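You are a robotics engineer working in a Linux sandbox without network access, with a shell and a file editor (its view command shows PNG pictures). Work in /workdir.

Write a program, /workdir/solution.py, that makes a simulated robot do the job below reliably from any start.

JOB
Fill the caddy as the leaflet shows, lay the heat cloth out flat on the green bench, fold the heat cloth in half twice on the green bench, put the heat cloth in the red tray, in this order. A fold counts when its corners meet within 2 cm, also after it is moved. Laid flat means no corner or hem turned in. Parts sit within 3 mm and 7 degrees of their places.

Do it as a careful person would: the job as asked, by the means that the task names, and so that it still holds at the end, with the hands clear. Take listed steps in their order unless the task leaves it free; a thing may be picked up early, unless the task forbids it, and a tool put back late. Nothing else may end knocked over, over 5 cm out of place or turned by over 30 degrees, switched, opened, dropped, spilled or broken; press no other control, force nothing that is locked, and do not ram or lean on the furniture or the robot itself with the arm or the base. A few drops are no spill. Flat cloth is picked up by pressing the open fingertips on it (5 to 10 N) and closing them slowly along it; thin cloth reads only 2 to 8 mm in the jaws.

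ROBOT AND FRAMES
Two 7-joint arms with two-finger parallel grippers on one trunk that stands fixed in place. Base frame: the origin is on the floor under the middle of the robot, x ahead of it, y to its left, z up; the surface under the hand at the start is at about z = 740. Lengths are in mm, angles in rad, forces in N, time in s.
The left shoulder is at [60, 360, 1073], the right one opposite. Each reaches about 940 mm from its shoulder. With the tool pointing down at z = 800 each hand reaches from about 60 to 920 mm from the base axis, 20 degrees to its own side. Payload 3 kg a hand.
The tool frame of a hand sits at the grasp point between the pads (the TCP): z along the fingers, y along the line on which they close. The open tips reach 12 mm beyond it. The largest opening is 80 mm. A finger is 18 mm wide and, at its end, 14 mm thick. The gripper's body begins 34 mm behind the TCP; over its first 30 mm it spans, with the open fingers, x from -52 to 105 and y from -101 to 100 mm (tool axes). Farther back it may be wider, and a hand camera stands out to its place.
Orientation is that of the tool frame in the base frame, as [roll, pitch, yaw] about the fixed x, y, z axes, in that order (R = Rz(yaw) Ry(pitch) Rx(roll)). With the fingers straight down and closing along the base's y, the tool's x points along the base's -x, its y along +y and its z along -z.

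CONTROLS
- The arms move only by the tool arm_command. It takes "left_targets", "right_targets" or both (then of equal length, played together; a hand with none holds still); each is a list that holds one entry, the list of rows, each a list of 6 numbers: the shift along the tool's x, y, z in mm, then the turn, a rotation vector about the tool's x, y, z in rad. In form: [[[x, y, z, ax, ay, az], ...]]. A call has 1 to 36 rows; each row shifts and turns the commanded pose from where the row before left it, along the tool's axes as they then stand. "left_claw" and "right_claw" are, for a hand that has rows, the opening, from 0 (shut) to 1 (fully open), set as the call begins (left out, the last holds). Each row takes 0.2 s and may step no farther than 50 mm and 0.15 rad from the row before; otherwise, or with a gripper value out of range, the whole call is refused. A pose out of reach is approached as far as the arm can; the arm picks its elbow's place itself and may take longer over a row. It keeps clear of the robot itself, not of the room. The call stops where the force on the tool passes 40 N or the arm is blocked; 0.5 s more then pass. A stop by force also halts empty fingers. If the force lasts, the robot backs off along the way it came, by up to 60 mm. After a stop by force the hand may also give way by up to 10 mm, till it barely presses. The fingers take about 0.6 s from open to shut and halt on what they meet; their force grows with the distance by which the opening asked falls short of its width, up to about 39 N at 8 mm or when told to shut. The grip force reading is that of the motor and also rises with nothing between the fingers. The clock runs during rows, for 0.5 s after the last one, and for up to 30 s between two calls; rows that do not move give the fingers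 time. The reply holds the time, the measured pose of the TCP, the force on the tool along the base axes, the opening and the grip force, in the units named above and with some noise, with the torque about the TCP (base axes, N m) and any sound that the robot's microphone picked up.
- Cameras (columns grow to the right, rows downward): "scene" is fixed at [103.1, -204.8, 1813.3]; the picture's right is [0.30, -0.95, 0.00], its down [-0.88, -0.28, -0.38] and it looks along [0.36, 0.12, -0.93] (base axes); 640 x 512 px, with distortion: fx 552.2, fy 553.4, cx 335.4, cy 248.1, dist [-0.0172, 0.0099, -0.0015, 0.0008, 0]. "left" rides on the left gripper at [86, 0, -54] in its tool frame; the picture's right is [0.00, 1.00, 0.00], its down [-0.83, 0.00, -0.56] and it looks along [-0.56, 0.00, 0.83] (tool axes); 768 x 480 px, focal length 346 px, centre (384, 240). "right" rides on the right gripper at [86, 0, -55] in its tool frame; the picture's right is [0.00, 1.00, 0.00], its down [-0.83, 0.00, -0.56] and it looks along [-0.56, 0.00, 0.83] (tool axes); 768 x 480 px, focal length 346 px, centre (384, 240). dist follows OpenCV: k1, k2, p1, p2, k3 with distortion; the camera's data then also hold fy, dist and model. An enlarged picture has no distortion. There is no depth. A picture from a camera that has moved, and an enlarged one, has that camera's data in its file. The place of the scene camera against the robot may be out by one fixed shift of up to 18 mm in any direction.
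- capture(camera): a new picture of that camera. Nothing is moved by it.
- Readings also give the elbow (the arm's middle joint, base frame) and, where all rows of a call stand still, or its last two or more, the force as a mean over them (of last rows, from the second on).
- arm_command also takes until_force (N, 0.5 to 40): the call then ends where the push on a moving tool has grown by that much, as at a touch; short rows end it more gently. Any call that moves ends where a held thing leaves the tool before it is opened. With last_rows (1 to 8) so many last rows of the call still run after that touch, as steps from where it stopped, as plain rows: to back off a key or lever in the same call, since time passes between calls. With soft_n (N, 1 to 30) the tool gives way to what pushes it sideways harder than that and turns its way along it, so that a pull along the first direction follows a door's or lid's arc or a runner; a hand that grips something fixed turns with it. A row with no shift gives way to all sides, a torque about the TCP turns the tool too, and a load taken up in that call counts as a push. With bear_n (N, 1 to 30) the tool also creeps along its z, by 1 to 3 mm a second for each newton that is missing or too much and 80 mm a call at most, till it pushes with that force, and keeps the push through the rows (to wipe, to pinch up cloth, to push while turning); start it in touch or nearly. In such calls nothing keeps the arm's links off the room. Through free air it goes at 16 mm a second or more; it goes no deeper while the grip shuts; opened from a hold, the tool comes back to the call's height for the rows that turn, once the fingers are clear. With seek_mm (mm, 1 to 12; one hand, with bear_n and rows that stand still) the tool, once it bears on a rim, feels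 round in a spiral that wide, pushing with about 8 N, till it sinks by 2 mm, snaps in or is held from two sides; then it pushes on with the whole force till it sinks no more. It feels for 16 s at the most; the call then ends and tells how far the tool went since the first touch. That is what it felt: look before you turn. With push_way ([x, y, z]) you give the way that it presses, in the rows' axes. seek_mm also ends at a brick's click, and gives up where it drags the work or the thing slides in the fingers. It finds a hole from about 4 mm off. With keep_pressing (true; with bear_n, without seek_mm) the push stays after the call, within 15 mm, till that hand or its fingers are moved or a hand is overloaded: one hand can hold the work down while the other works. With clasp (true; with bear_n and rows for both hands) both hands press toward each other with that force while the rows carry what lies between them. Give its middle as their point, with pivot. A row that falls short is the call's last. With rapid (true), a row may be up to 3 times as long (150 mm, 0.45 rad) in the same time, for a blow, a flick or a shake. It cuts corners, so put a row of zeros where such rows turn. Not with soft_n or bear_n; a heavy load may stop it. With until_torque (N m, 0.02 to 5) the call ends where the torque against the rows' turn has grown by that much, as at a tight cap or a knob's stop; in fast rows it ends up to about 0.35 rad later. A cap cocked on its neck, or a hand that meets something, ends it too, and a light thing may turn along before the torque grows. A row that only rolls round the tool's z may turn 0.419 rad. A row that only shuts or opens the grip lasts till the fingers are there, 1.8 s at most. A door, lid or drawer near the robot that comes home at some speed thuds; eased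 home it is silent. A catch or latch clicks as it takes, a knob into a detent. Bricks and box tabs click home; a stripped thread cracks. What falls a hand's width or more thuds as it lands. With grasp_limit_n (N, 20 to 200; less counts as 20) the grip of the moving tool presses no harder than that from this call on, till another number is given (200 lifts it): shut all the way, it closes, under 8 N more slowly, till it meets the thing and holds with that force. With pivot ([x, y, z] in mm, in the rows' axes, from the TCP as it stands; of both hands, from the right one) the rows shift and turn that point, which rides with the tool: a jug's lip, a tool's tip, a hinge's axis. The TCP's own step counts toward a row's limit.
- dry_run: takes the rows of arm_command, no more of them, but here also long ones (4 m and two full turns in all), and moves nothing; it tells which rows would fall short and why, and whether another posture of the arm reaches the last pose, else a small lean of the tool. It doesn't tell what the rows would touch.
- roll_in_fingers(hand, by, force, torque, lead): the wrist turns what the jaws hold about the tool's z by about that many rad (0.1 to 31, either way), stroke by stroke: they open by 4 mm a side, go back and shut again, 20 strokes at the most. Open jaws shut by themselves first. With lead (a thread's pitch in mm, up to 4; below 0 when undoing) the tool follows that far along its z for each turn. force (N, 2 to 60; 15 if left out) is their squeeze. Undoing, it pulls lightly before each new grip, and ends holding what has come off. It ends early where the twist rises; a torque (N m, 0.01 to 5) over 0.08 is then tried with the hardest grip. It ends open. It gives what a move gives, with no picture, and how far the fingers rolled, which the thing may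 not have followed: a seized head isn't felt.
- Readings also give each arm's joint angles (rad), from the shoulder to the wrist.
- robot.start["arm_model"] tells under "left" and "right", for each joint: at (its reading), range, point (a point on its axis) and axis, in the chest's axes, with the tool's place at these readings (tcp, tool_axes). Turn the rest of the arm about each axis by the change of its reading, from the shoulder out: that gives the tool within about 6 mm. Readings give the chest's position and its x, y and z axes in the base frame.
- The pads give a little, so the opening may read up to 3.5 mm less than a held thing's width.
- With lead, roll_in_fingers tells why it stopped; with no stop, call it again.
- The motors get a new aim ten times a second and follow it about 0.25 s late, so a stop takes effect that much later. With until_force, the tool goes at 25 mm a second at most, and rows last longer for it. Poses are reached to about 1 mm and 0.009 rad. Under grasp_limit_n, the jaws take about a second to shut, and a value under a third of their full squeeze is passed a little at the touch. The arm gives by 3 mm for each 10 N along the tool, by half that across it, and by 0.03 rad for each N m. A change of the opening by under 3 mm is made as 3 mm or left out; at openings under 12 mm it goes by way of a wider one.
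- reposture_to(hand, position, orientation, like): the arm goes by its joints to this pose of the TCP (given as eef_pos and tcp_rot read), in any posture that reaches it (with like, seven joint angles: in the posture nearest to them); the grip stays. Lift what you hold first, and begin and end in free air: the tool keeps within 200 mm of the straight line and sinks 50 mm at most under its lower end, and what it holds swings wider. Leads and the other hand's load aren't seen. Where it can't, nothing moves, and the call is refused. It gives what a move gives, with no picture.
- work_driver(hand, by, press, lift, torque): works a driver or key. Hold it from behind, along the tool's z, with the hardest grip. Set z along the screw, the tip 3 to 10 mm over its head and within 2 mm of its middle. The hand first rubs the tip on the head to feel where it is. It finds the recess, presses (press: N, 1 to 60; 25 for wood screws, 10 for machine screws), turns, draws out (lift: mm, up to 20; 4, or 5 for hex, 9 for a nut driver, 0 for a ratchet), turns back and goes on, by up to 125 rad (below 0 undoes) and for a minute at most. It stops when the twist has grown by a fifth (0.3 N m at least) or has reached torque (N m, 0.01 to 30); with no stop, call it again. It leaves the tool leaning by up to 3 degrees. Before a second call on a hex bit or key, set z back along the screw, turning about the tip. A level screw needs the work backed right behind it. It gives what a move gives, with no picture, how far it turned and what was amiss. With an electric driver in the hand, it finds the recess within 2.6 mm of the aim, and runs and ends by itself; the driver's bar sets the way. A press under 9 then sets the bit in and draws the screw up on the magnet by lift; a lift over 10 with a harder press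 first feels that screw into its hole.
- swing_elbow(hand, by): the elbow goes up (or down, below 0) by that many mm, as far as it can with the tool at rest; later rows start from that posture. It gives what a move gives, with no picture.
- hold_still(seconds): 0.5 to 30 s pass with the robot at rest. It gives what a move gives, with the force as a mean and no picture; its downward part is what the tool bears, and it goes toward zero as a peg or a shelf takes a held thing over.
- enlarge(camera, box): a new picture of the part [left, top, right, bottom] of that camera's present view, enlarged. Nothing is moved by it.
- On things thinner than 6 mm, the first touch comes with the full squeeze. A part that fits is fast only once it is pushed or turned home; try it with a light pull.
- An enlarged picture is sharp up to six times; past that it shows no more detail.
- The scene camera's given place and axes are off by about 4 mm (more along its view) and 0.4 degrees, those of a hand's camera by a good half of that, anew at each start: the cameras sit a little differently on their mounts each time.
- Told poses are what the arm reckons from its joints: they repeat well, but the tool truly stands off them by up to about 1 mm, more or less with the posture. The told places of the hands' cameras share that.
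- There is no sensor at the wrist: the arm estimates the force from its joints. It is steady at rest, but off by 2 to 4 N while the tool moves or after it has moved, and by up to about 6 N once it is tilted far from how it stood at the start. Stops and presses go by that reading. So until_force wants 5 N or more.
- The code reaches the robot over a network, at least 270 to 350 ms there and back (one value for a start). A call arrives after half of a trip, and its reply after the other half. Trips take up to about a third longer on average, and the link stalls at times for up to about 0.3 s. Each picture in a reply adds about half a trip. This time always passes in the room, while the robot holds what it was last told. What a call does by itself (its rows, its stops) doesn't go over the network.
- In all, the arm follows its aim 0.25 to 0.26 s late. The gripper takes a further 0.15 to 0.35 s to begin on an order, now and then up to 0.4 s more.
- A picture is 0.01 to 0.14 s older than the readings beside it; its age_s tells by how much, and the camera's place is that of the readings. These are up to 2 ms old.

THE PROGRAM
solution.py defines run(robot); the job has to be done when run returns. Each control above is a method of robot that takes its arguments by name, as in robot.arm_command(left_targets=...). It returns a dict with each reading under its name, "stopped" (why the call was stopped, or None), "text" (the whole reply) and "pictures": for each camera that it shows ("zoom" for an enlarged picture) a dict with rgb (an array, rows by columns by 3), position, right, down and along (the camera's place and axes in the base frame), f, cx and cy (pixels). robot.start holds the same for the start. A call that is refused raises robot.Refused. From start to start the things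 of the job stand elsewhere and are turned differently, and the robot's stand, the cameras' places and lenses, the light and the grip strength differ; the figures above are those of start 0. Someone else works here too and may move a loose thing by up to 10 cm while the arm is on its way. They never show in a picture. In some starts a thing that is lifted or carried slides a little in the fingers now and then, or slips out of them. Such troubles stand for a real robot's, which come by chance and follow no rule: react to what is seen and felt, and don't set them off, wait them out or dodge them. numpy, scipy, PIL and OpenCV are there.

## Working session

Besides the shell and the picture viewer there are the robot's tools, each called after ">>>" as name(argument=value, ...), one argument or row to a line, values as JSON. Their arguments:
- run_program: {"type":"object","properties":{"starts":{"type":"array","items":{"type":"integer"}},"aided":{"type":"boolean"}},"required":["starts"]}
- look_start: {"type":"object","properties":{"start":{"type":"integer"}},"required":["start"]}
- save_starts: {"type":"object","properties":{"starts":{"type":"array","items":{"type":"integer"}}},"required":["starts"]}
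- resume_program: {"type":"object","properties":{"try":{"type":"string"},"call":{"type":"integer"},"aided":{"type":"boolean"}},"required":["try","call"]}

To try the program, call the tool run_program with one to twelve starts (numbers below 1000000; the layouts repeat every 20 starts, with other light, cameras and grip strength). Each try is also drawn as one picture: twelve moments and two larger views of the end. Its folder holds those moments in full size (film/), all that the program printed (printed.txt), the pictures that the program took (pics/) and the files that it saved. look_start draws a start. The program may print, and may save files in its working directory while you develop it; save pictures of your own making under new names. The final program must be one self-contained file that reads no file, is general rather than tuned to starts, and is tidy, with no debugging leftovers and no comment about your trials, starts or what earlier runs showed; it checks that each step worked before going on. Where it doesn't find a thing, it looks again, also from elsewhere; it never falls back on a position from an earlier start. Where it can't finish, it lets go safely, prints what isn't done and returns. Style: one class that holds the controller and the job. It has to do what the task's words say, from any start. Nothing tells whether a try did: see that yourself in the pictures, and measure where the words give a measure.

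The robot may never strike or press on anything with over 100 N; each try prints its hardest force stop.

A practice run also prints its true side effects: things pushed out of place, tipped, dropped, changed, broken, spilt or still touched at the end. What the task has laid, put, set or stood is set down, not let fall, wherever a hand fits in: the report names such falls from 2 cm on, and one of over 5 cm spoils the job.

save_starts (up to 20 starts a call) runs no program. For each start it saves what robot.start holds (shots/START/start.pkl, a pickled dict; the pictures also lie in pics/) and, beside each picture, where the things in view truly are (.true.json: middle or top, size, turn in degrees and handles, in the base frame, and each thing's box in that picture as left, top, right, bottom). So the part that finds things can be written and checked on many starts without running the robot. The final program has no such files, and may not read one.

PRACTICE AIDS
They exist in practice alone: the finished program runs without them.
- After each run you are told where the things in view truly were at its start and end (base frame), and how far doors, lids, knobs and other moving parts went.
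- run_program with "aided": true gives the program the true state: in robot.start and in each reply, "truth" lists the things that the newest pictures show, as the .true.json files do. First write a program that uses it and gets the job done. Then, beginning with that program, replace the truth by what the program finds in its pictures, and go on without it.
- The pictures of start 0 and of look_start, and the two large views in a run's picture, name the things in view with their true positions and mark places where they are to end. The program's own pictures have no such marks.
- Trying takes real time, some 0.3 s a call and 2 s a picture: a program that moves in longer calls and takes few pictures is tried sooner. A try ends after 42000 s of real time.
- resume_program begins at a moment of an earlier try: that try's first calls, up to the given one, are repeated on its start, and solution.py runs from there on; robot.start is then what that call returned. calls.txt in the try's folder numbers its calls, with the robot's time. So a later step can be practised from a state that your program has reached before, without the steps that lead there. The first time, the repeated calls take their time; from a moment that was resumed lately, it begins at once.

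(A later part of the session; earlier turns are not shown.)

```bash
cd /workdir && cat src/20_hand.py src/40_control.py dev/hooks.py dev/run_all.py dev/run_fold.py dev/G.py dev/steps.py dev/L3.sh
```

```text
# ---------------------------------------------------------------- the hand and its ways
# A tool pose is (x, y, z, yaw, pitch, roll). With all angles zero the fingers point down, close
# along y, and the camera is on the robot's side. Pitch leans the wrist away from the camera.

DOWN = Rotation.from_euler('y', 180, degrees=True)
SHOULDERS = {'left': np.array([60.0, 360.0, 1073.0]), 'right': np.array([60.0, -360.0, 1073.0])}
OTHER = {'left': 'right', 'right': 'left'}
WRIST_REACH = (292.0, 768.0)
OUTWARD = {'left': -90.0, 'right': 90.0}  # yaws at which the hands face each other, cameras outward
LEAFLET_TOP = BENCH + 265
CARRY = HOLE_FLOOR + TUBE.height + 28  # height at which the foot of a part clears all others


def orientation(poses):
    return Rotation.from_euler('ZYX', np.asarray(poses, float)[..., 3:], degrees=True) * DOWN


def tool_pose(place, height, yaw=0.0, pitch=0.0, roll=0.0):
    return np.array([place[0], place[1], height, yaw, pitch, roll], float)


def raised(poses, height):
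    poses = np.array(poses, float)
    poses[..., 2] = height
    return poses


def pose_with(point, place, pose):
    """The pose, shifted so that a point of the tool's frame comes to a place."""
    return np.r_[place - orientation(pose).apply(point), pose[3:]]


def rows_between(poses):
    """The rows of a command that leads through the poses."""
    turns = orientation(poses)
    back = turns[:-1].inv()
    return np.hstack([back.apply(np.diff(poses[:, :3], axis=0)), (back * turns[1:]).as_rotvec()]).tolist()


def wrist_offset(hand, poses):
    """From the shoulder to the wrist."""
    return poses[..., :3] - 210 * orientation(poses).apply(UP) - SHOULDERS[hand]


def strain(hand, poses):
    """How far poses go beyond the arm's easy range, in mm of reach or degrees of twist."""
    offset = wrist_offset(hand, poses)
    twist = (poses[..., 3] - bearing(offset.T)) * (1 if hand == 'left' else -1)
    return np.max([WRIST_REACH[0] - norm(offset), norm(offset) - WRIST_REACH[1], -200 - twist, twist - 110], 0)


def within_reach(hand, poses):
    """The poses, shifted toward or away from the shoulder as far as the arm needs it."""
    offset = wrist_offset(hand, poses)
    low, high = (np.sqrt(np.maximum(limit ** 2 - offset[:, 2] ** 2, 0)) for limit in WRIST_REACH)
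    level = norm(offset[:, :2])
    poses = poses.copy()
    poses[:, :2] += unit(offset[:, :2]) * (np.clip(level, low, high) - level)[:, None]
    return poses


def clearance(poses, opening, points, closing=False):
    """For each pose, how near the hand comes to any of the points; negative where it covers one."""
    half, inner = opening / 2, -1e3 if closing else opening / 2
    boxes = np.array([  # spans along the tool's x, sideways from its middle, and behind the TCP
        (-9, 9, inner, half + 14, -12, 6), (-9, 9, inner, half + 17, 6, 12), (-9, 9, inner, half + 21, 12, 17),
        (-10, 10, inner, half + 26, 17, 35), (-21, 21, -1e3, 101, 34, 100), (-27, 27, -1e3, 101, 55, 100),
        (-52, 0, -1e3, 17, 44, 100), (0, 80, -1e3, 17, 69, 100), (75, 106, -1e3, 16, 49, 100),
        (-58, 58, -1e3, 58, 100, 280)], np.float32)
    poses = np.atleast_2d(poses)
    nearest = np.full(len(poses), 60.0)
    for index, (pose, axes) in enumerate(zip(poses, orientation(poses).as_matrix())):
        local = ((points - pose[:3]) @ axes * (1, 1, -1)).astype(np.float32)
        local[:, 1] = np.abs(local[:, 1])
        local = local[(np.abs(local[:, :2]).max(1) < 150) & (local[:, 2] > -50), None]
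        if len(local):
            outside = np.maximum(boxes[:, ::2] - local, local - boxes[:, 1::2])
            nearest[index] = (norm(np.maximum(outside, 0)) + np.minimum(outside.max(-1), 0)).min()
    return nearest


def part_points(name, pose, foot=BENCH):
    """Points on the surface of an upright part."""
    part = PARTS[name]
    rim = placed(ring(part.radius, 16, part.square)[0], pose)
    top = part.height if name in TUBE_COLOURS else part.band[1]
    layers = [at(rim, foot + height) for height in np.arange(top, 20, -9)]
    return np.vstack(layers + [at([pose] * 3, foot + np.linspace(top, part.height, 3))])


def caddy_points(pose):
    return at(placed(grid((-85, -55), (86, 56), 10).reshape(-1, 2), pose), CADDY_TOP)


def leaflet_points(pose):
    points = grid((0, -216), (193, 217), 12).reshape(-1, 2)
    heights = np.interp(points[:, 0], (0, 136, 160, 193), (BENCH + 15, LEAFLET_TOP, LEAFLET_TOP, BENCH + 15))
    return at(placed(points, pose), heights)


def tray_points(pose):
    return at(placed(ring(115, 80, square=True)[0], pose), BENCH + 30)


def grip_options(name, pose, height, pitch, shift, opening, points):
    """The tool poses within reach that hold a standing part, with the room that each leaves."""
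    yaws = pose[2] + np.arange(-450, 451, 90 if PARTS[name].square else 5)
    poses = np.column_stack([at(pose[:2] + heading(yaws) * shift, height), yaws, 0 * yaws + pitch, 0 * yaws])
    strains = np.maximum(strain('left', poses), strain('left', poses + (0, 0, 70, 0, 0, 0)))
    poses, strains = poses[strains < 0], strains[strains < 0]
    room = clearance(poses, opening, points[norm(points[:, :2] - pose[:2]) < 230]) if len(poses) else strains
    return poses, room, 0.02 * np.maximum(strains + 30, 0)


def plan_transfers(name, start, goal, floor, points):
    """Ways to take a part from one pose to another, best first.

    The hand keeps its lean, so that the part stays upright. A deep grip holds best; where neighbours
    leave no room for it, it is higher or off centre, or ends a little above the floor of the hole.
    """
    part = PARTS[name]
    shifts, drops = ((0, -4, 4), (0, 6, 12, 16) if floor > BENCH else (0,)) if part.square else ((0,), (0,))
    plans = []
    for grip, pitch, shift, drop in product(part.grips, range(-30, 31, 10), shifts, drops):
        base = 0.15 * (grip - part.grips[0]) + max(0.04 * pitch, -0.08 * pitch) + 0.2 * abs(shift) + 0.13 * drop
        if len(plans) >= 8 and base > sorted(plan.cost for plan in plans)[7]:
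            continue
        picks, pick_room, pick_cost = grip_options(name, start, BENCH + grip, pitch, shift,
                                                   2 * part.radius + 14, points)
        places, room, cost = grip_options(name, goal, floor + drop + grip, pitch, shift, 2 * part.radius + 3, points)
        pick_cost = pick_cost + 0.06 * np.maximum(12 - pick_room, 0) ** 2 + 1e3 * (pick_room < 2)
        cost = cost + 0.25 * np.maximum(3 - room, 0) ** 2 + 1e3 * (room < -4)
        costs = base + pick_cost[:, None] + cost + 0.003 * np.abs(picks[:, 3:4] - places[:, 3])
        if costs.size and costs.min() < 1e3:
            pick, place = np.unravel_index(costs.argmin(), costs.shape)
            plans.append(Record(pick=picks[pick], place=places[place], shift=shift, drop=drop, cost=costs.min(),
                                room=(pick_room[pick], room[place]), carry=CARRY + grip))
    return sorted(plans, key=lambda plan: plan.cost)[:8]


def plan_rightings(name, pose, points):
    """Ways to grip a part that lies, best first, each with the pitch at which the hand sets it down.

    A hand that leans far enough can stand the part up; the arm does that best with a lean to its side.
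    Otherwise it only takes the part to a better place.
    """
    part = PARTS[name]
    middle, plans = part.band[1] / 2, []
    for turn, pitch, share in product(range(-540, 541, 180), (-27, -14, 0, 15, 30, 50), (0.45, 0.6, 0.75)):
        place = placed((2 * middle * share - middle, 0), pose)
        pick = tool_pose(place, BENCH + 17 - 2 * (pitch == 0), pose[2] + turn, pitch)
        upright = pitch == (-27 if turn % 360 else 50) and 2 * middle * share > 36
        askew = abs(pick[3] - bearing(place - SHOULDERS['left'][:2]) + 60)
        if strain('left', raised([pick] * 2, (pick[2], 960))).max() > 0 or (abs(pitch) > 20 and askew > 80):
            continue
        room = clearance(pick, 2 * part.radius + 16, points)[0]
        if room > 2:
            foot = at(placed((-middle, 0), pose), BENCH + part.radius) if upright else at(place, BENCH)
            plans.append(Record(pick=pick, foot=foot, upright=upright,
                                pitch=pitch + upright * (90 if turn % 360 else -90),
                                cost=0.1 * abs(2 * middle * share - 65) + 0.02 * askew - min(room, 12) - 8 * upright))
    return sorted(plans, key=lambda plan: plan.cost)[:8]


class Unfinished(Exception):
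    """A step of the job could not be done."""


class Job:
    """The controller of both arms, and the job that it does with them."""

    def __init__(self, robot):
        self.robot = robot
        self.readings = robot.hold_still(seconds=0.5)
        self.cameras = {hand: self.camera_on(hand) for hand in SHOULDERS}
        self.parking = {'left': tool_pose((400, 330), 1080, -40), 'right': tool_pose((400, -350), 1080, 20)}
        self.bench = self.leaflet = self.tray = self.caddy = self.covered = self.square = None
        self.loose = []    # parts that stand on the bench
        self.seated = []   # parts that stand in the caddy
        self.failures = []  # poses of parts, and of the tool, at which a part could not be taken

    # ------------------------------------------------------------ moving

    def pose(self, hand):
        """The tool's pose, with its yaw counted on through the turns that the wrist has made."""
        turn = Rotation.from_euler('xyz', self.readings[hand + '_tcp_rot']) * DOWN.inv()
        pose = np.r_[self.readings[hand + '_eef_pos'], turn.as_euler('ZYX', degrees=True)]
        twist = np.degrees(self.readings[hand + '_joint angles'][6]) * (1 if hand == 'left' else -1)
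        rough = bearing(wrist_offset(hand, pose)) + twist
        pose[3] = rough + wrap(pose[3] - rough)
        return pose

    def width(self, hand):
        return self.readings[hand + '_gripper_width']

    def force(self, hand):
        return np.array(self.readings[hand + '_wrist_force'])

    def steps(self, paths, step):
        """The hands' common way through their paths, as poses by row and hand. All end together."""
        ways = [np.vstack([self.pose(hand), path]) for hand, path in paths.items()]
        corners = np.stack([np.pad(way, ((max(map(len, ways)) - len(way), 0), (0, 0)), 'edge') for way in ways], 1)
        poses = [corners[0]]
        for start, end in zip(corners, corners[1:]):
            turn = (orientation(start).inv() * orientation(start + (end - start) / 100)).magnitude() * 100
            count = max(norm(end[:, :3] - start[:, :3]).max() / step, turn.max() / 0.14, 0.5)
            poses.extend(np.linspace(start, end, int(np.ceil(count)) + 1)[1:])
        return np.array(poses)

    def move(self, paths, step=48.0, opening=None, rest=0, **options):
        """Lead each hand through its pose or list of poses. False if stopped or left short."""
        poses = self.steps(paths, step)
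        poses = np.concatenate([poses] + [poses[-1:]] * rest)
        for first in range(0, len(poses) - 1, 36):
            command = dict(options)
            for index, hand in enumerate(paths):
                command[hand + '_targets'] = [rows_between(poses[first:first + 37, index])]
                if opening is not None:
                    command[hand + '_claw'] = (opening[hand] if isinstance(opening, dict) else opening) / 80
            self.readings = self.robot.arm_command(**command)
            goals = poses[first:first + 37][-1]
            missed = max(norm(self.pose(hand)[:3] - goal[:3]) for hand, goal in zip(paths, goals))
            if self.readings['stopped'] or missed > 12:
                return False
        return True

    def grip(self, hands, opening, rows=1, **options):
        """Set the opening of hands that stand still, or with None keep it."""
        for hand in hands:
            options[hand + '_targets'] = [[[0.0] * 6] * rows]
            if opening is not None:
                options[hand + '_claw'] = opening / 80
        self.readings = self.robot.arm_command(**options)

    def can_follow(self, paths):
        """Whether the arms can go along these paths from where they are."""
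        poses = self.steps(paths, 48.0)
        poses = poses[np.unique(np.linspace(0, len(poses) - 1, 37).astype(int))]
        rows = {hand + '_targets': [rows_between(poses[:, index])] for index, hand in enumerate(paths)}
        try:
            return 'every row is in reach' in self.robot.dry_run(**rows)['text']
        except self.robot.Refused:
            return False

    def way(self, hand, start, goal, height):
        """Poses that lead up to a height at least, across within reach, and down to a goal."""
        def slow_climb(pose, top):  # among the things on the bench the rows are short
            return [raised(pose, level) for level in np.arange(pose[2] + 22, min(top - 10, 930), 22)]

        ends = raised([start, goal], 0)
        ends[:, 2] = np.maximum([start[2], goal[2]], height)
        count = 2 + int(max(norm(ends[1, :3] - ends[0, :3]) / 44, np.abs(ends[1, 3:] - ends[0, 3:]).sum() / 7.8))
        level = within_reach(hand, np.linspace(*ends, count))
        if self.leaflet is not None and height < LEAFLET_TOP + 40:
            if clearance(level, 60, leaflet_points(self.leaflet)).min() < 15:
                return self.way(hand, start, goal, height + 30)
        return np.vstack(slow_climb(start, ends[0, 2]) + [level] + slow_climb(goal, ends[1, 2])[::-1] + [goal])

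    def travel(self, hand, goal, height, opening=None):
        """Go to a pose over the top of things, and come to rest there."""
        return self.move({hand: self.way(hand, self.pose(hand), goal, height)}, opening=opening, rest=1)

    def reach(self, hand, goal, height, opening=None):
        """Travel with an empty hand; where the arm jams, give it its usual posture and try again."""
        if not self.travel(hand, goal, height, opening):
            self.reset_posture(hand)
            if not self.travel(hand, goal, height, opening):
                raise Unfinished(f'the {hand} hand cannot get to {np.round(goal[:3])}')

    def reset_posture(self, hand):
        self.move({hand: within_reach(hand, raised([self.pose(hand)], max(self.pose(hand)[2], 1090)))})
        home = tool_pose(SHOULDERS[hand] + (400, 0, 0), 1120)
        with suppress(self.robot.Refused):
            self.readings = self.robot.reposture_to(
                hand=hand, position=home[:3].tolist(), orientation=orientation(home).as_euler('xyz').tolist(),
                like=[0.1, 0.0, 0.1, 2.2, 0.0, 1.0, 0.2])

    # ------------------------------------------------------------ looking

    def tool(self, hand):
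        return self.pose(hand)[:3], orientation(self.pose(hand))

    def camera_on(self, hand):
        """How a hand's camera sits on its tool."""
        view = make_view(self.robot.capture(camera=hand)['pictures'][hand], self.tool(hand), self.width(hand))
        tcp, turn = self.tool(hand)
        return Record(offset=turn.inv().apply(view.position - tcp), axes=turn.inv().as_matrix() @ view.axes,
                      focal=view.focal, centre=view.centre, size=np.array(view.rgb.shape[1::-1]),
                      error=np.zeros(6), cast=None)

    def look(self, hand, target=None, half=0.0):
        """A view of a hand's camera: all of it, or enlarged to a half width around a target."""
        camera, (tcp, turn) = self.cameras[hand], self.tool(hand)
        if target is None:
            picture = self.robot.capture(camera=hand)['pictures'][hand]
        else:
            local = (turn.inv().apply(target - tcp) - camera.offset) @ camera.axes
            size = np.minimum(camera.size * half * camera.focal / local[2] / camera.size[1], camera.size / 2)
            middle = np.clip(camera.centre + camera.focal * local[:2] / local[2], size, camera.size - size)
            frame = np.r_[middle - size, middle + size].round().astype(int).tolist()
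            picture = self.robot.enlarge(camera=hand, box=frame)['pictures']['zoom']
        view = make_view(picture, (tcp, turn), self.width(hand))
        view.cast = camera.cast
        mount(view, camera.error)
        return view

    def look_from(self, place, height, pitch=34.0, yaw=0.0, target=None, half=0.0, hand='left'):
        """A view with a hand's camera at a place; a pitch of 34 makes it look straight down."""
        self.park(OTHER[hand])
        pose = pose_with(self.cameras[hand].offset, at(place, height), tool_pose(place, 0, yaw, pitch))
        self.reach(hand, within_reach(hand, pose[None])[0], min(pose[2], 1060), opening=80)
        return self.look(hand, target, half)

    def park(self, hand):
        """Take a hand out of the way; first straight away from the other one, if that is near."""
        pose, away = self.pose(hand), self.pose(hand)[:3] - self.pose(OTHER[hand])[:3]
        if norm(pose[:3] - self.parking[hand][:3]) > 20:
            if norm(away) < 230:
                aside = pose + np.r_[unit(away[:2]) * 100, 0, 0.4 * (OUTWARD[hand] - pose[3]), 0, 0]
                self.travel(hand, raised(aside, max(pose[2], 930)), 930)
            self.reach(hand, self.parking[hand], 1000, opening=80)

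    def things(self, but=None):
        """Points on each thing that rises high above the bench."""
        return ([caddy_points(self.caddy), leaflet_points(self.leaflet)]
                + [part_points(part.name, part.pose) for part in self.loose if part is not but]
                + [part_points(part.name, self.hole_pose(part.hole), HOLE_FLOOR) for part in self.seated])

    def obstacles(self, but=None):
        return np.vstack(self.things(but) + [tray_points(self.tray)])


# ---- dev hooks (not in the final file)
import os, pickle, time, traceback
np.set_printoptions(precision=2, suppress=True, linewidth=200)
def _note(self, *a):
    with open('log.txt', 'a') as f: f.write(f"[{self.readings['t']:.0f}] " + ' '.join(str(np.round(x, 2) if isinstance(x, (float, np.floating)) else x) for x in a).replace('array', '').replace('np.float64', '') + '\n')
Job.note = _note
def _trace(name, show=lambda s, r, a: ''):
    f = getattr(Job, name)
    def g(self, *a, **k):
        r = f(self, *a, **k); t = show(self, r, a)
        if t is not None: self.note(name, t)
        return r
    setattr(Job, name, g)
def _odd(s, r, a):
    extra = [l for l in s.readings['text'].split('\n') if not l.startswith(('t:', 'left_', 'right_', 'stops so far', 'chest', 'left joints', 'right joints'))]
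    if r is False and 'as much as was asked' not in str(extra): return (extra, [(h, s.pose(h).round(), np.atleast_2d(a[0][h])[-1].round()) for h in a[0]])
_trace('move', _odd)
_trace('can_follow', lambda s, r, a: None if r else 'no')
_trace('reset_posture')
_look = Job.look
def _keep(self, hand, *a, **k):
    v = _look(self, hand, *a, **k); self.nv = getattr(self, 'nv', 0) + 1
    os.makedirs('views', exist_ok=True)
    pickle.dump(dict(png=cv2.imencode('.png', v.rgb.astype(np.uint8))[1], hand=hand, told=v.told, focal=v.focal, centre=v.centre, cast=v.cast, err=self.cameras[hand].error,
                     pose=self.pose(hand), poses={h: self.pose(h) for h in SHOULDERS}, width=self.width(hand), t=self.readings['t'], truth=getattr(self.robot, 'last_truth', None),
                     known={k: getattr(self, k, None) for k in ('caddy', 'leaflet', 'bench', 'tray')}), open(f'views/{self.nv:03d}.pkl', 'wb'))
    return v
Job.look = _keep
class Spy:
    def __init__(s, robot): s.r = robot; s.last_truth = None; s.Refused = robot.Refused; s.start = robot.start
    def __getattr__(s, n):
        f = getattr(s.r, n)
        def g(**k):
            r = f(**k)
            if n in ('capture', 'enlarge') and r.get('truth') is not None: s.last_truth = r['truth']
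            return r
        return g
def ortho(cloth):
    pts = at(cloth.cells, BENCH + np.where(cloth.mask, cv2.GaussianBlur(cloth.heights, (0, 0), 2), 1.5))
    v = cloth.views[-1]; im = sample(v, v.rgb, pts); free = sample(v, v.free, pts) > 0.99
    for v in cloth.views[:-1]:
        im[~free] = sample(v, v.rgb, pts)[~free]; free |= sample(v, v.free, pts) > 0.99
    im = im * 170 / np.percentile(im[cloth.mask].max(-1), 80)
    return np.ascontiguousarray(np.clip(im, 0, 255).astype(np.uint8)[::-1, ::-1])
def _show(self, cloth, plan, tag=''):
    os.makedirs('steps', exist_ok=True); self.ns = getattr(self, 'ns', 0) + 1
    im = ortho(cloth); n = im.shape[0]
    px = lambda p: tuple(int(round(n - 1 - a)) for a in ((np.asarray(p)[:2] - cloth.cells[0, 0]) / 1.25)[::-1])
    truth = [t for t in (getattr(self.robot, 'last_truth', None) or []) if 'own_corners' in t]
    pickle.dump(dict(cloth={k: v for k, v in vars(cloth).items() if k not in ('views', 'cells')}, origin=cloth.cells[0, 0], shape=cloth.cells.shape, im=cv2.imencode('.jpg', im, [1, 95])[1], truth=truth and truth[0],
                     plan=plan, view=self.nv, t=self.readings['t'], known={k: getattr(self, k, None) for k in ('caddy', 'leaflet', 'bench', 'tray', 'square')}), open(f'steps/{self.ns:02d}.pkl', 'wb'))
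    for t in truth:
        for i, c in enumerate(t['own_corners']): cv2.circle(im, px(c), 3, (0, 255, 255), -1); cv2.putText(im, str(i), px(np.array(c[:2]) + (4, -4)), 0, 0.6, (0, 255, 255), 2)
    for hand, p in (plan.pinches.items() if plan else []):
        d = across(heading(p.along)) * p.opening / 2
        cv2.line(im, px(p.place - d), px(p.place + d), (255, 0, 255) if hand == 'left' else (255, 255, 0), 2)
    if hasattr(plan, 'stroke'):
        cv2.arrowedLine(im, px(plan.poses[plan.hand]), px(plan.poses[plan.hand] + plan.stroke), (255, 0, 255) if plan.hand == 'left' else (255, 255, 0), 2)
        for h, p in plan.pinches.items(): cv2.circle(im, px(p.place), 6, (255, 0, 255) if h == 'left' else (255, 255, 0), 1)
    cv2.putText(im, f"{self.ns} t{self.readings['t']:.0f} {cloth.share:.2f} {tag}", (4, 20), 0, 0.7, (255, 255, 255), 2)
    cv2.imwrite(f'steps/{self.ns:02d}.png', im[..., ::-1])
    self.note('STEP', self.ns, truth and np.round(truth[0]['own_corners']).tolist(), plan and {h: (p.round(), round(plan.pinches[h].opening)) for h, p in plan.poses.items()})
Job.show = _show
def save_state(job): pickle.dump({k: v for k, v in vars(job).items() if k not in ('robot', 'readings')}, open('state.pkl', 'wb'))
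def restore(robot, src):
    job = Job(Spy(robot)); n = os.getcwd().split('start')[-1]
    vars(job).update(pickle.load(open(f'/workdir/runs/{src}_start{n}/state.pkl', 'rb'))); job.nv = job.ns = 0; job.parking['right'][1] = max(job.tray[1] - 60, -480)
    return job
def guarded(job, f):
    try: f(job)
    except Unfinished as e: job.note('UNFINISHED', e)
    except Exception: job.note(traceback.format_exc()); print('CRASH')
    job.note('end')
def corners_now(job):
    job.robot.capture(camera='left')
    t = [t for t in job.robot.last_truth if 'own_corners' in t]
    return np.array(t[0]['own_corners']) if t else None
_trace('grip', lambda s, r, a: (s.readings['stopped'], [(h, s.pose(h)[:3], s.force(h), s.width(h)) for h in a[0]]) if s.readings['stopped'] else None)
def _truth(self):
    t = [t for t in (self.robot.capture(camera='scene').get('truth') or []) if 'own_corners' in t] if self.robot.start.get('truth') else []
    if not t: return None
    c = np.array(t[0]['own_corners']); d = sorted(round(float(norm(a - b))) for a, b in combinations(c, 2))
    if d[-1] < 120 or d[1] < 60: return (c - c[0] * (1, 1, 0) - (0, 0, 741)).astype(int).tolist() if d[-1] < 120 else '', d[-1:] if d[-1] < 120 else d[:2]
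    return c.astype(int).tolist(), d
Job.truth = _truth
def body(job):
    job.fill_caddy(); save_state(job); job.note('CADDY DONE')
    job.tidy_cloth(); job.note('ALL DONE')
def run(robot): guarded(Job(Spy(robot)), body)
def exp(job):
    job.tray_home = job.tray.copy()
    if job.cameras['right'].cast is None: job.see_tray()
    job.align_camera('left')
    job.note('RESULT', job.fold_and_stow(job.see_cloth(job.square[:2])), job.truth())
def run(robot): guarded(restore(robot, '043'), exp)
# G.py W C run:start:a-b ... -> cropped montage of steps
import sys; exec(open('/workdir/dev/steps.py').read())
W,C=int(sys.argv[1]),int(sys.argv[2]); ims=[]
for a in sys.argv[3:]:
    r,s,n=a.split(':'); d=sorted(glob.glob(f'/workdir/runs/{r}_start{s}'))[-1]
    ns=[k for p in n.split(',') for k in (range(int(p.split('-')[0]),int(p.split('-')[1])+1) if '-' in p else [int(p)])]
    for k in ns:
        f=f'{d}/steps/{k:02d}.png'
        if not os.path.exists(f): ims.append(np.zeros((W,W,3))); continue
        im=cv2.imread(f)[...,::-1]; c=sload(f[:-3]+'pkl'); m=(c.outline.min(0)+c.outline.max(0))/2; x,y=c.px(m); h=int(os.environ.get('H',170))
        top=im[:26,:].copy(); im=np.pad(im,((200,200),(200,200),(0,0)))[y+200-h:y+200+h,x+200-h:x+200+h].copy()
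        msk=(top.min(-1)>245)[:,:2*h]; im[:26][:,:msk.shape[1]][msk]=255
        cv2.putText(im,s,(4,2*h-6),0,0.7,(255,255,0),2); ims.append(im)
sheet(ims,C,W)
exec(open('/workdir/dev/V.py').read().split("if __name__")[0])
def sload(f):
    d=pickle.load(open(f,'rb')); c=Record(**d['cloth']); n=d['shape']
    c.cells=d['origin']+np.stack(np.meshgrid(np.arange(n[0]),np.arange(n[1]),indexing='ij'),-1)*1.25
    c.im=cv2.imdecode(d['im'],1); c.d=d
    c.px=lambda p: tuple(int(round(n[0]-1-a)) for a in ((np.asarray(p)[:2]-d['origin'])/1.25)[::-1])
    return c
#!/bin/bash
cd /workdir; for d in runs/$1*; do echo "== $d"; grep -v "end$\|\] grip\|\] pressed\|STEP\|cloth (\|folding\|kinds" $d/log.txt | cut -d' ' -f2- | cut -c1-${N:-200} | tr -d "'"; done
```

```bash
cd /workdir && python dev/G.py 320 6 088:118:1-6 088:119:1-6 088:120:1-6 088:121:1-6 && python -c "
from PIL import Image; print(Image.open('/workdir/v/m.png').size)"
```

```text
(1920, 1280)
```

View /workdir/v/m.png

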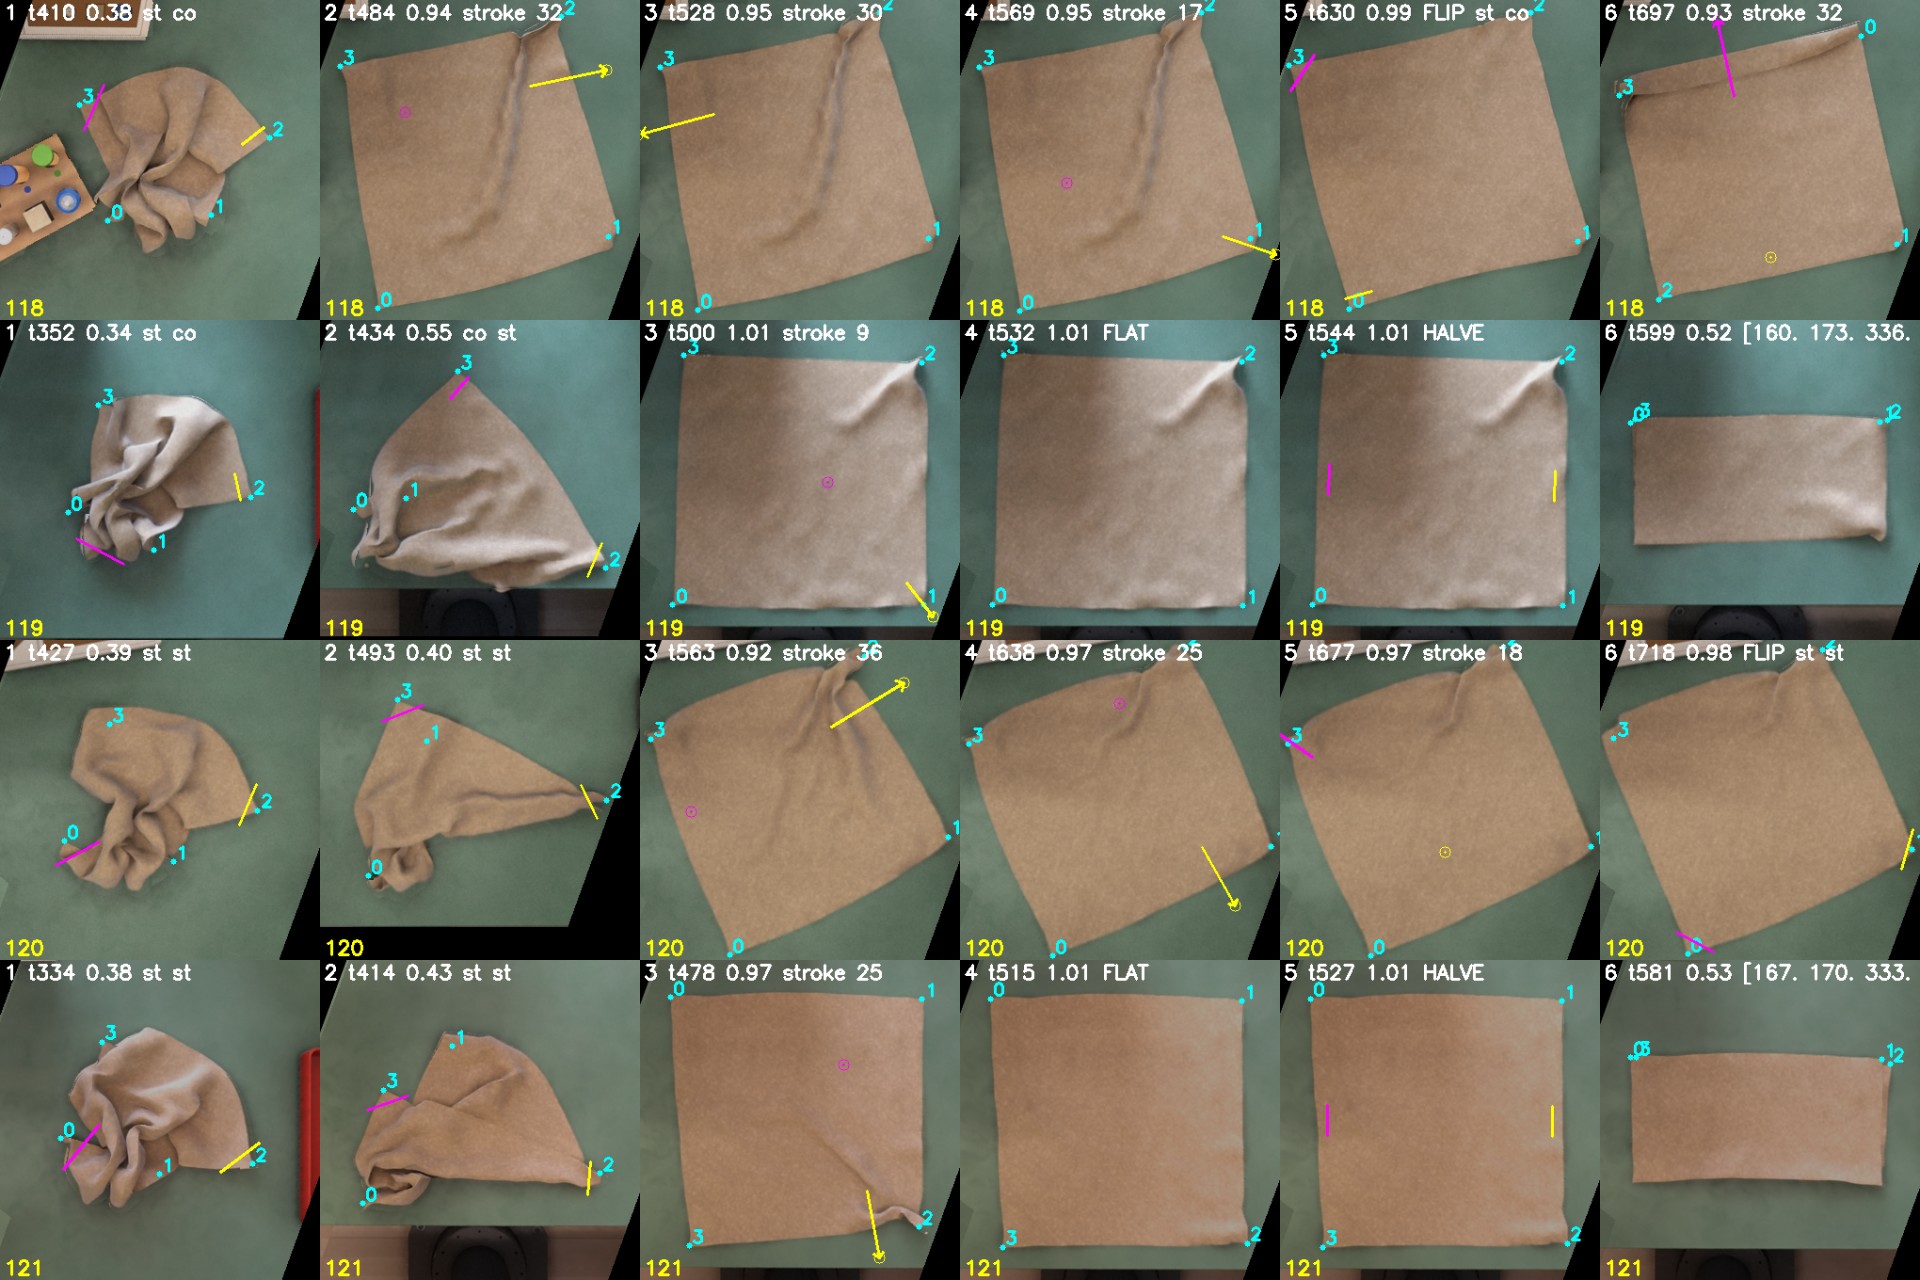

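```bash
cd /workdir && python dev/G.py 320 6 088:124:1-6 088:126:1-6 088:127:1-6 088:128:1-6 && cp v/m.png v/a.png && python dev/G.py 320 6 088:129:1-6 088:130:1-6 088:131:1-6 088:132:1-6 && cp v/m.png v/b.png; for s in 118 119 120 121 124 126 127 128 129 130 131 132; do echo "== $s"; grep "taut\|\] pinch\|\] lay \|laid" runs/088_start$s/log.txt | head -8 | cut -c1-150 | tr -d "'"; done
```

```text
== 118
[430] pinch [(right, (754.2), 2.0, 29.7), (left, (755.6), 3.3, 6.2)]
[441] taut 268.67 [(2.6, ([0.3, 0.9, 0.1])), (2.0, ([-0.2,  1.1,  0.1]))]
[441] lay 1 147 380
[449] laid [2.6, 2.0]
[643] pinch [(left, (754.9), 2.0, 30.1), (right, (754.6), 2.4, 29.8)]
[652] taut 308.1 [(2.0, ([0.3, 0. , 1. ])), (2.4, ([-0.4,  0.8, -1.1]))]
[652] lay 1 125 380
[660] laid [2.0, 2.4]
== 119
[366] pinch [(right, (755.1), 0.0, 19.9), (left, (756.1), 4.3, 27.6)]
[380] pinch [(right, (753.5), 2.4, 28.5)]
[391] taut 303.8 [(4.1, ([-0.4, -4.8, -0.7])), (2.4, ([1.1, 4.4, 0.7]))]
[391] lay -1 147 380
[399] laid [4.1, 2.4]
[449] pinch [(right, (754.2), 2.9, 5.5), (left, (755.9), 1.9, 25.0)]
[457] taut 305.0 [(1.9, ([-1.6, -4.8, -2.2])), (2.6, ([ 0.5,  4.8, -0.3]))]
[457] lay 1 147 380
== 120
[439] pinch [(right, (754.4), 2.2, 22.1), (left, (755.7), 4.0, 27.8)]
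[449] taut 309.3 [(4.0, ([-1.6,  1.2, -2.2])), (2.2, ([0.1, 1.8, 0.4]))]
[449] lay -1 147 350
[458] laid [4.0, 2.4]
[509] pinch [(right, (755.4), 3.6, 27.8), (left, (753.4), 2.2, 9.7)]
[519] taut 283.53 [(2.2, ([ 1.2, -2.8, -0.4])), (3.4, ([0.9, 3.7, 1.3]))]
[519] lay 1 147 380
[528] laid [2.2, 3.4]
== 121
[352] pinch [(right, (753.9), 2.7, 28.2), (left, (754.7), 4.1, 15.4)]
[363] taut 306.37 [(3.8, ([ 0.5, -2.2, -0.2])), (2.7, ([-0.1,  1.7,  0.3]))]
[363] lay -1 147 370
[371] laid [3.8, 2.5]
[426] pinch [(right, (755.1), 2.7, 28.3), (left, (756.2), 1.3, 27.8)]
[435] taut 307.41 [(1.3, ([ 0.2, -1.6, -1.5])), (2.7, ([-1.5,  1.1, -0.9]))]
[435] lay -1 147 370
[443] laid [1.3, 2.7]
== 124
[372] pinch [(right, (756.6), 2.5, 25.2), (left, (755.2), 2.5, 25.0)]
[381] taut 214.5 [(2.5, ([ 0. , -3.9,  0.2])), (2.5, ([0.7, 3.1, 0.5]))]
[381] lay 1 147 380
[389] laid [2.5, 2.5]
[436] pinch [(right, (754.7), 2.5, 24.9), (left, (755.2), 2.5, 24.7)]
[446] taut 308.1 [(2.5, ([ 0.1, -0.9,  0.9])), (2.5, ([0.1, 0.4, 0.5]))]
[446] lay -1 147 380
[454] laid [2.5, 2.5]
== 126
[387] pinch [(right, (754.4), 0.0, 0.9), (left, (754.7), 2.8, 26.9)]
[401] pinch [(right, (753.9), 2.8, 21.0)]
[412] taut 308.28 [(2.8, ([-0.2, -3. , -1. ])), (2.8, ([-0.3, -0.8, -1. ]))]
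[412] lay -1 147 380
[420] laid [2.8, 2.8]
[475] pinch [(right, (754.1), 2.6, 27.3), (left, (753.6), 1.9, 26.5)]
[483] taut 236.17 [(1.8, ([-2.8, -3.9,  0.1])), (2.6, ([-1.5,  1.9, -1.4]))]
[483] lay 1 147 380
== 127
[407] pinch [(right, (755.2), 0.0, 29.5), (left, (754.3), 3.4, 4.1)]
[421] pinch [(right, (753.7), 2.6, 38.3)]
[432] taut 217.52 [(2.6, ([ 0.9, -2.8, -1.3])), (2.6, ([-1.1,  2.7, -0.9]))]
[432] lay 1 147 380
[440] laid [2.6, 2.6]
[490] pinch [(right, (757.5), 1.9, 38.6), (left, (754.1), 2.6, 39.4)]
[497] taut 215.24 [(2.6, ([ 1.5, -2.7, -0.7])), (1.9, ([-0.4,  4.6, -0.5]))]
[497] lay -1 147 380
== 128
[384] pinch [(right, (754.7), 2.6, 9.2), (left, (753.3), 3.0, 6.2)]
[395] taut 282.0 [(3.0, ([ 0.3, -2.8, -0.5])), (2.6, ([-1.1,  1.6, -1.8]))]
[395] lay 1 147 380
[404] laid [3.0, 2.6]
[566] pinch [(left, (754.7), 2.6, 37.6), (right, (754.2), 2.6, 14.0)]
[577] taut 291.3 [(2.6, ([-0.5, -4.8, -0.5])), (2.6, ([-2.3,  4.7,  0.4]))]
[577] lay -1 147 380
[585] laid [2.6, 2.6]
== 129
[364] pinch [(right, (754.0), 2.3, 36.2), (left, (753.8), 2.3, 35.7)]
[373] taut 246.7 [(2.3, ([ 1.3, -3.3, -0.7])), (2.3, ([-0.5,  3.9, -1.2]))]
[373] lay 1 147 380
[381] laid [2.3, 2.3]
[654] pinch [(right, (753.7), 2.3, 36.0), (left, (755.9), 2.3, 36.1)]
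[662] taut 307.5 [(2.3, ([-0.2, -0.3,  0.2])), (2.3, ([-0.5,  1.1,  0. ]))]
[662] lay -1 147 380
[671] laid [2.3, 2.3]
== 130
[440] pinch [(right, (754.0), 2.4, 26.1), (left, (755.4), 4.5, 6.3)]
[460] taut 307.47 [(4.5, ([ 0. , -1.9, -0.7])), (2.4, ([1.1, 0.7, 0. ]))]
[460] lay -1 147 380
[469] laid [4.5, 2.4]
[521] pinch [(right, (754.8), 2.8, 26.0), (left, (754.6), 3.5, 4.2)]
[530] taut 305.89 [(2.1, ([-0.6, -3.9, -1.5])), (2.8, ([ 0. ,  3.9, -0.3]))]
[530] lay 1 147 380
[538] laid [2.1, 2.8]
== 131
[420] pinch [(right, (754.6), 2.3, 44.1), (left, (761.4), 3.0, 43.3)]
[431] taut 308.1 [(1.9, ([-1. ,  1.3, -2.6])), (2.3, ([ 1. ,  2.1, -0.1]))]
[431] lay -1 147 380
[439] laid [1.9, 2.3]
[501] pinch [(right, (755.1), 0.0, 32.0), (left, (756.5), 2.9, 7.5)]
[515] pinch [(right, (755.0), 2.1, 41.3)]
[525] taut 277.9 [(2.8, ([-0.9, -0.8,  1.4])), (2.1, ([ 0.7,  4. , -0.2]))]
[525] lay 1 147 380
== 132
[433] pinch [(right, (754.2), 2.3, 40.2), (left, (756.5), 4.0, 4.5)]
[445] taut 307.9 [(4.0, ([-0.8, -1.7, -0.5])), (2.3, ([ 0.2,  2.3, -0.2]))]
[445] lay -1 147 330
[453] laid [4.0, 2.3]
[510] pinch [(right, (759.1), 4.3, 5.3), (left, (754.7), 2.0, 39.8)]
[520] taut 283.1 [(2.0, ([ 0.2, -2.9,  0. ])), (4.3, ([-0.3,  2.1, -1.3]))]
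[520] lay 1 147 380
[528] laid [2.0, 4.3]
```

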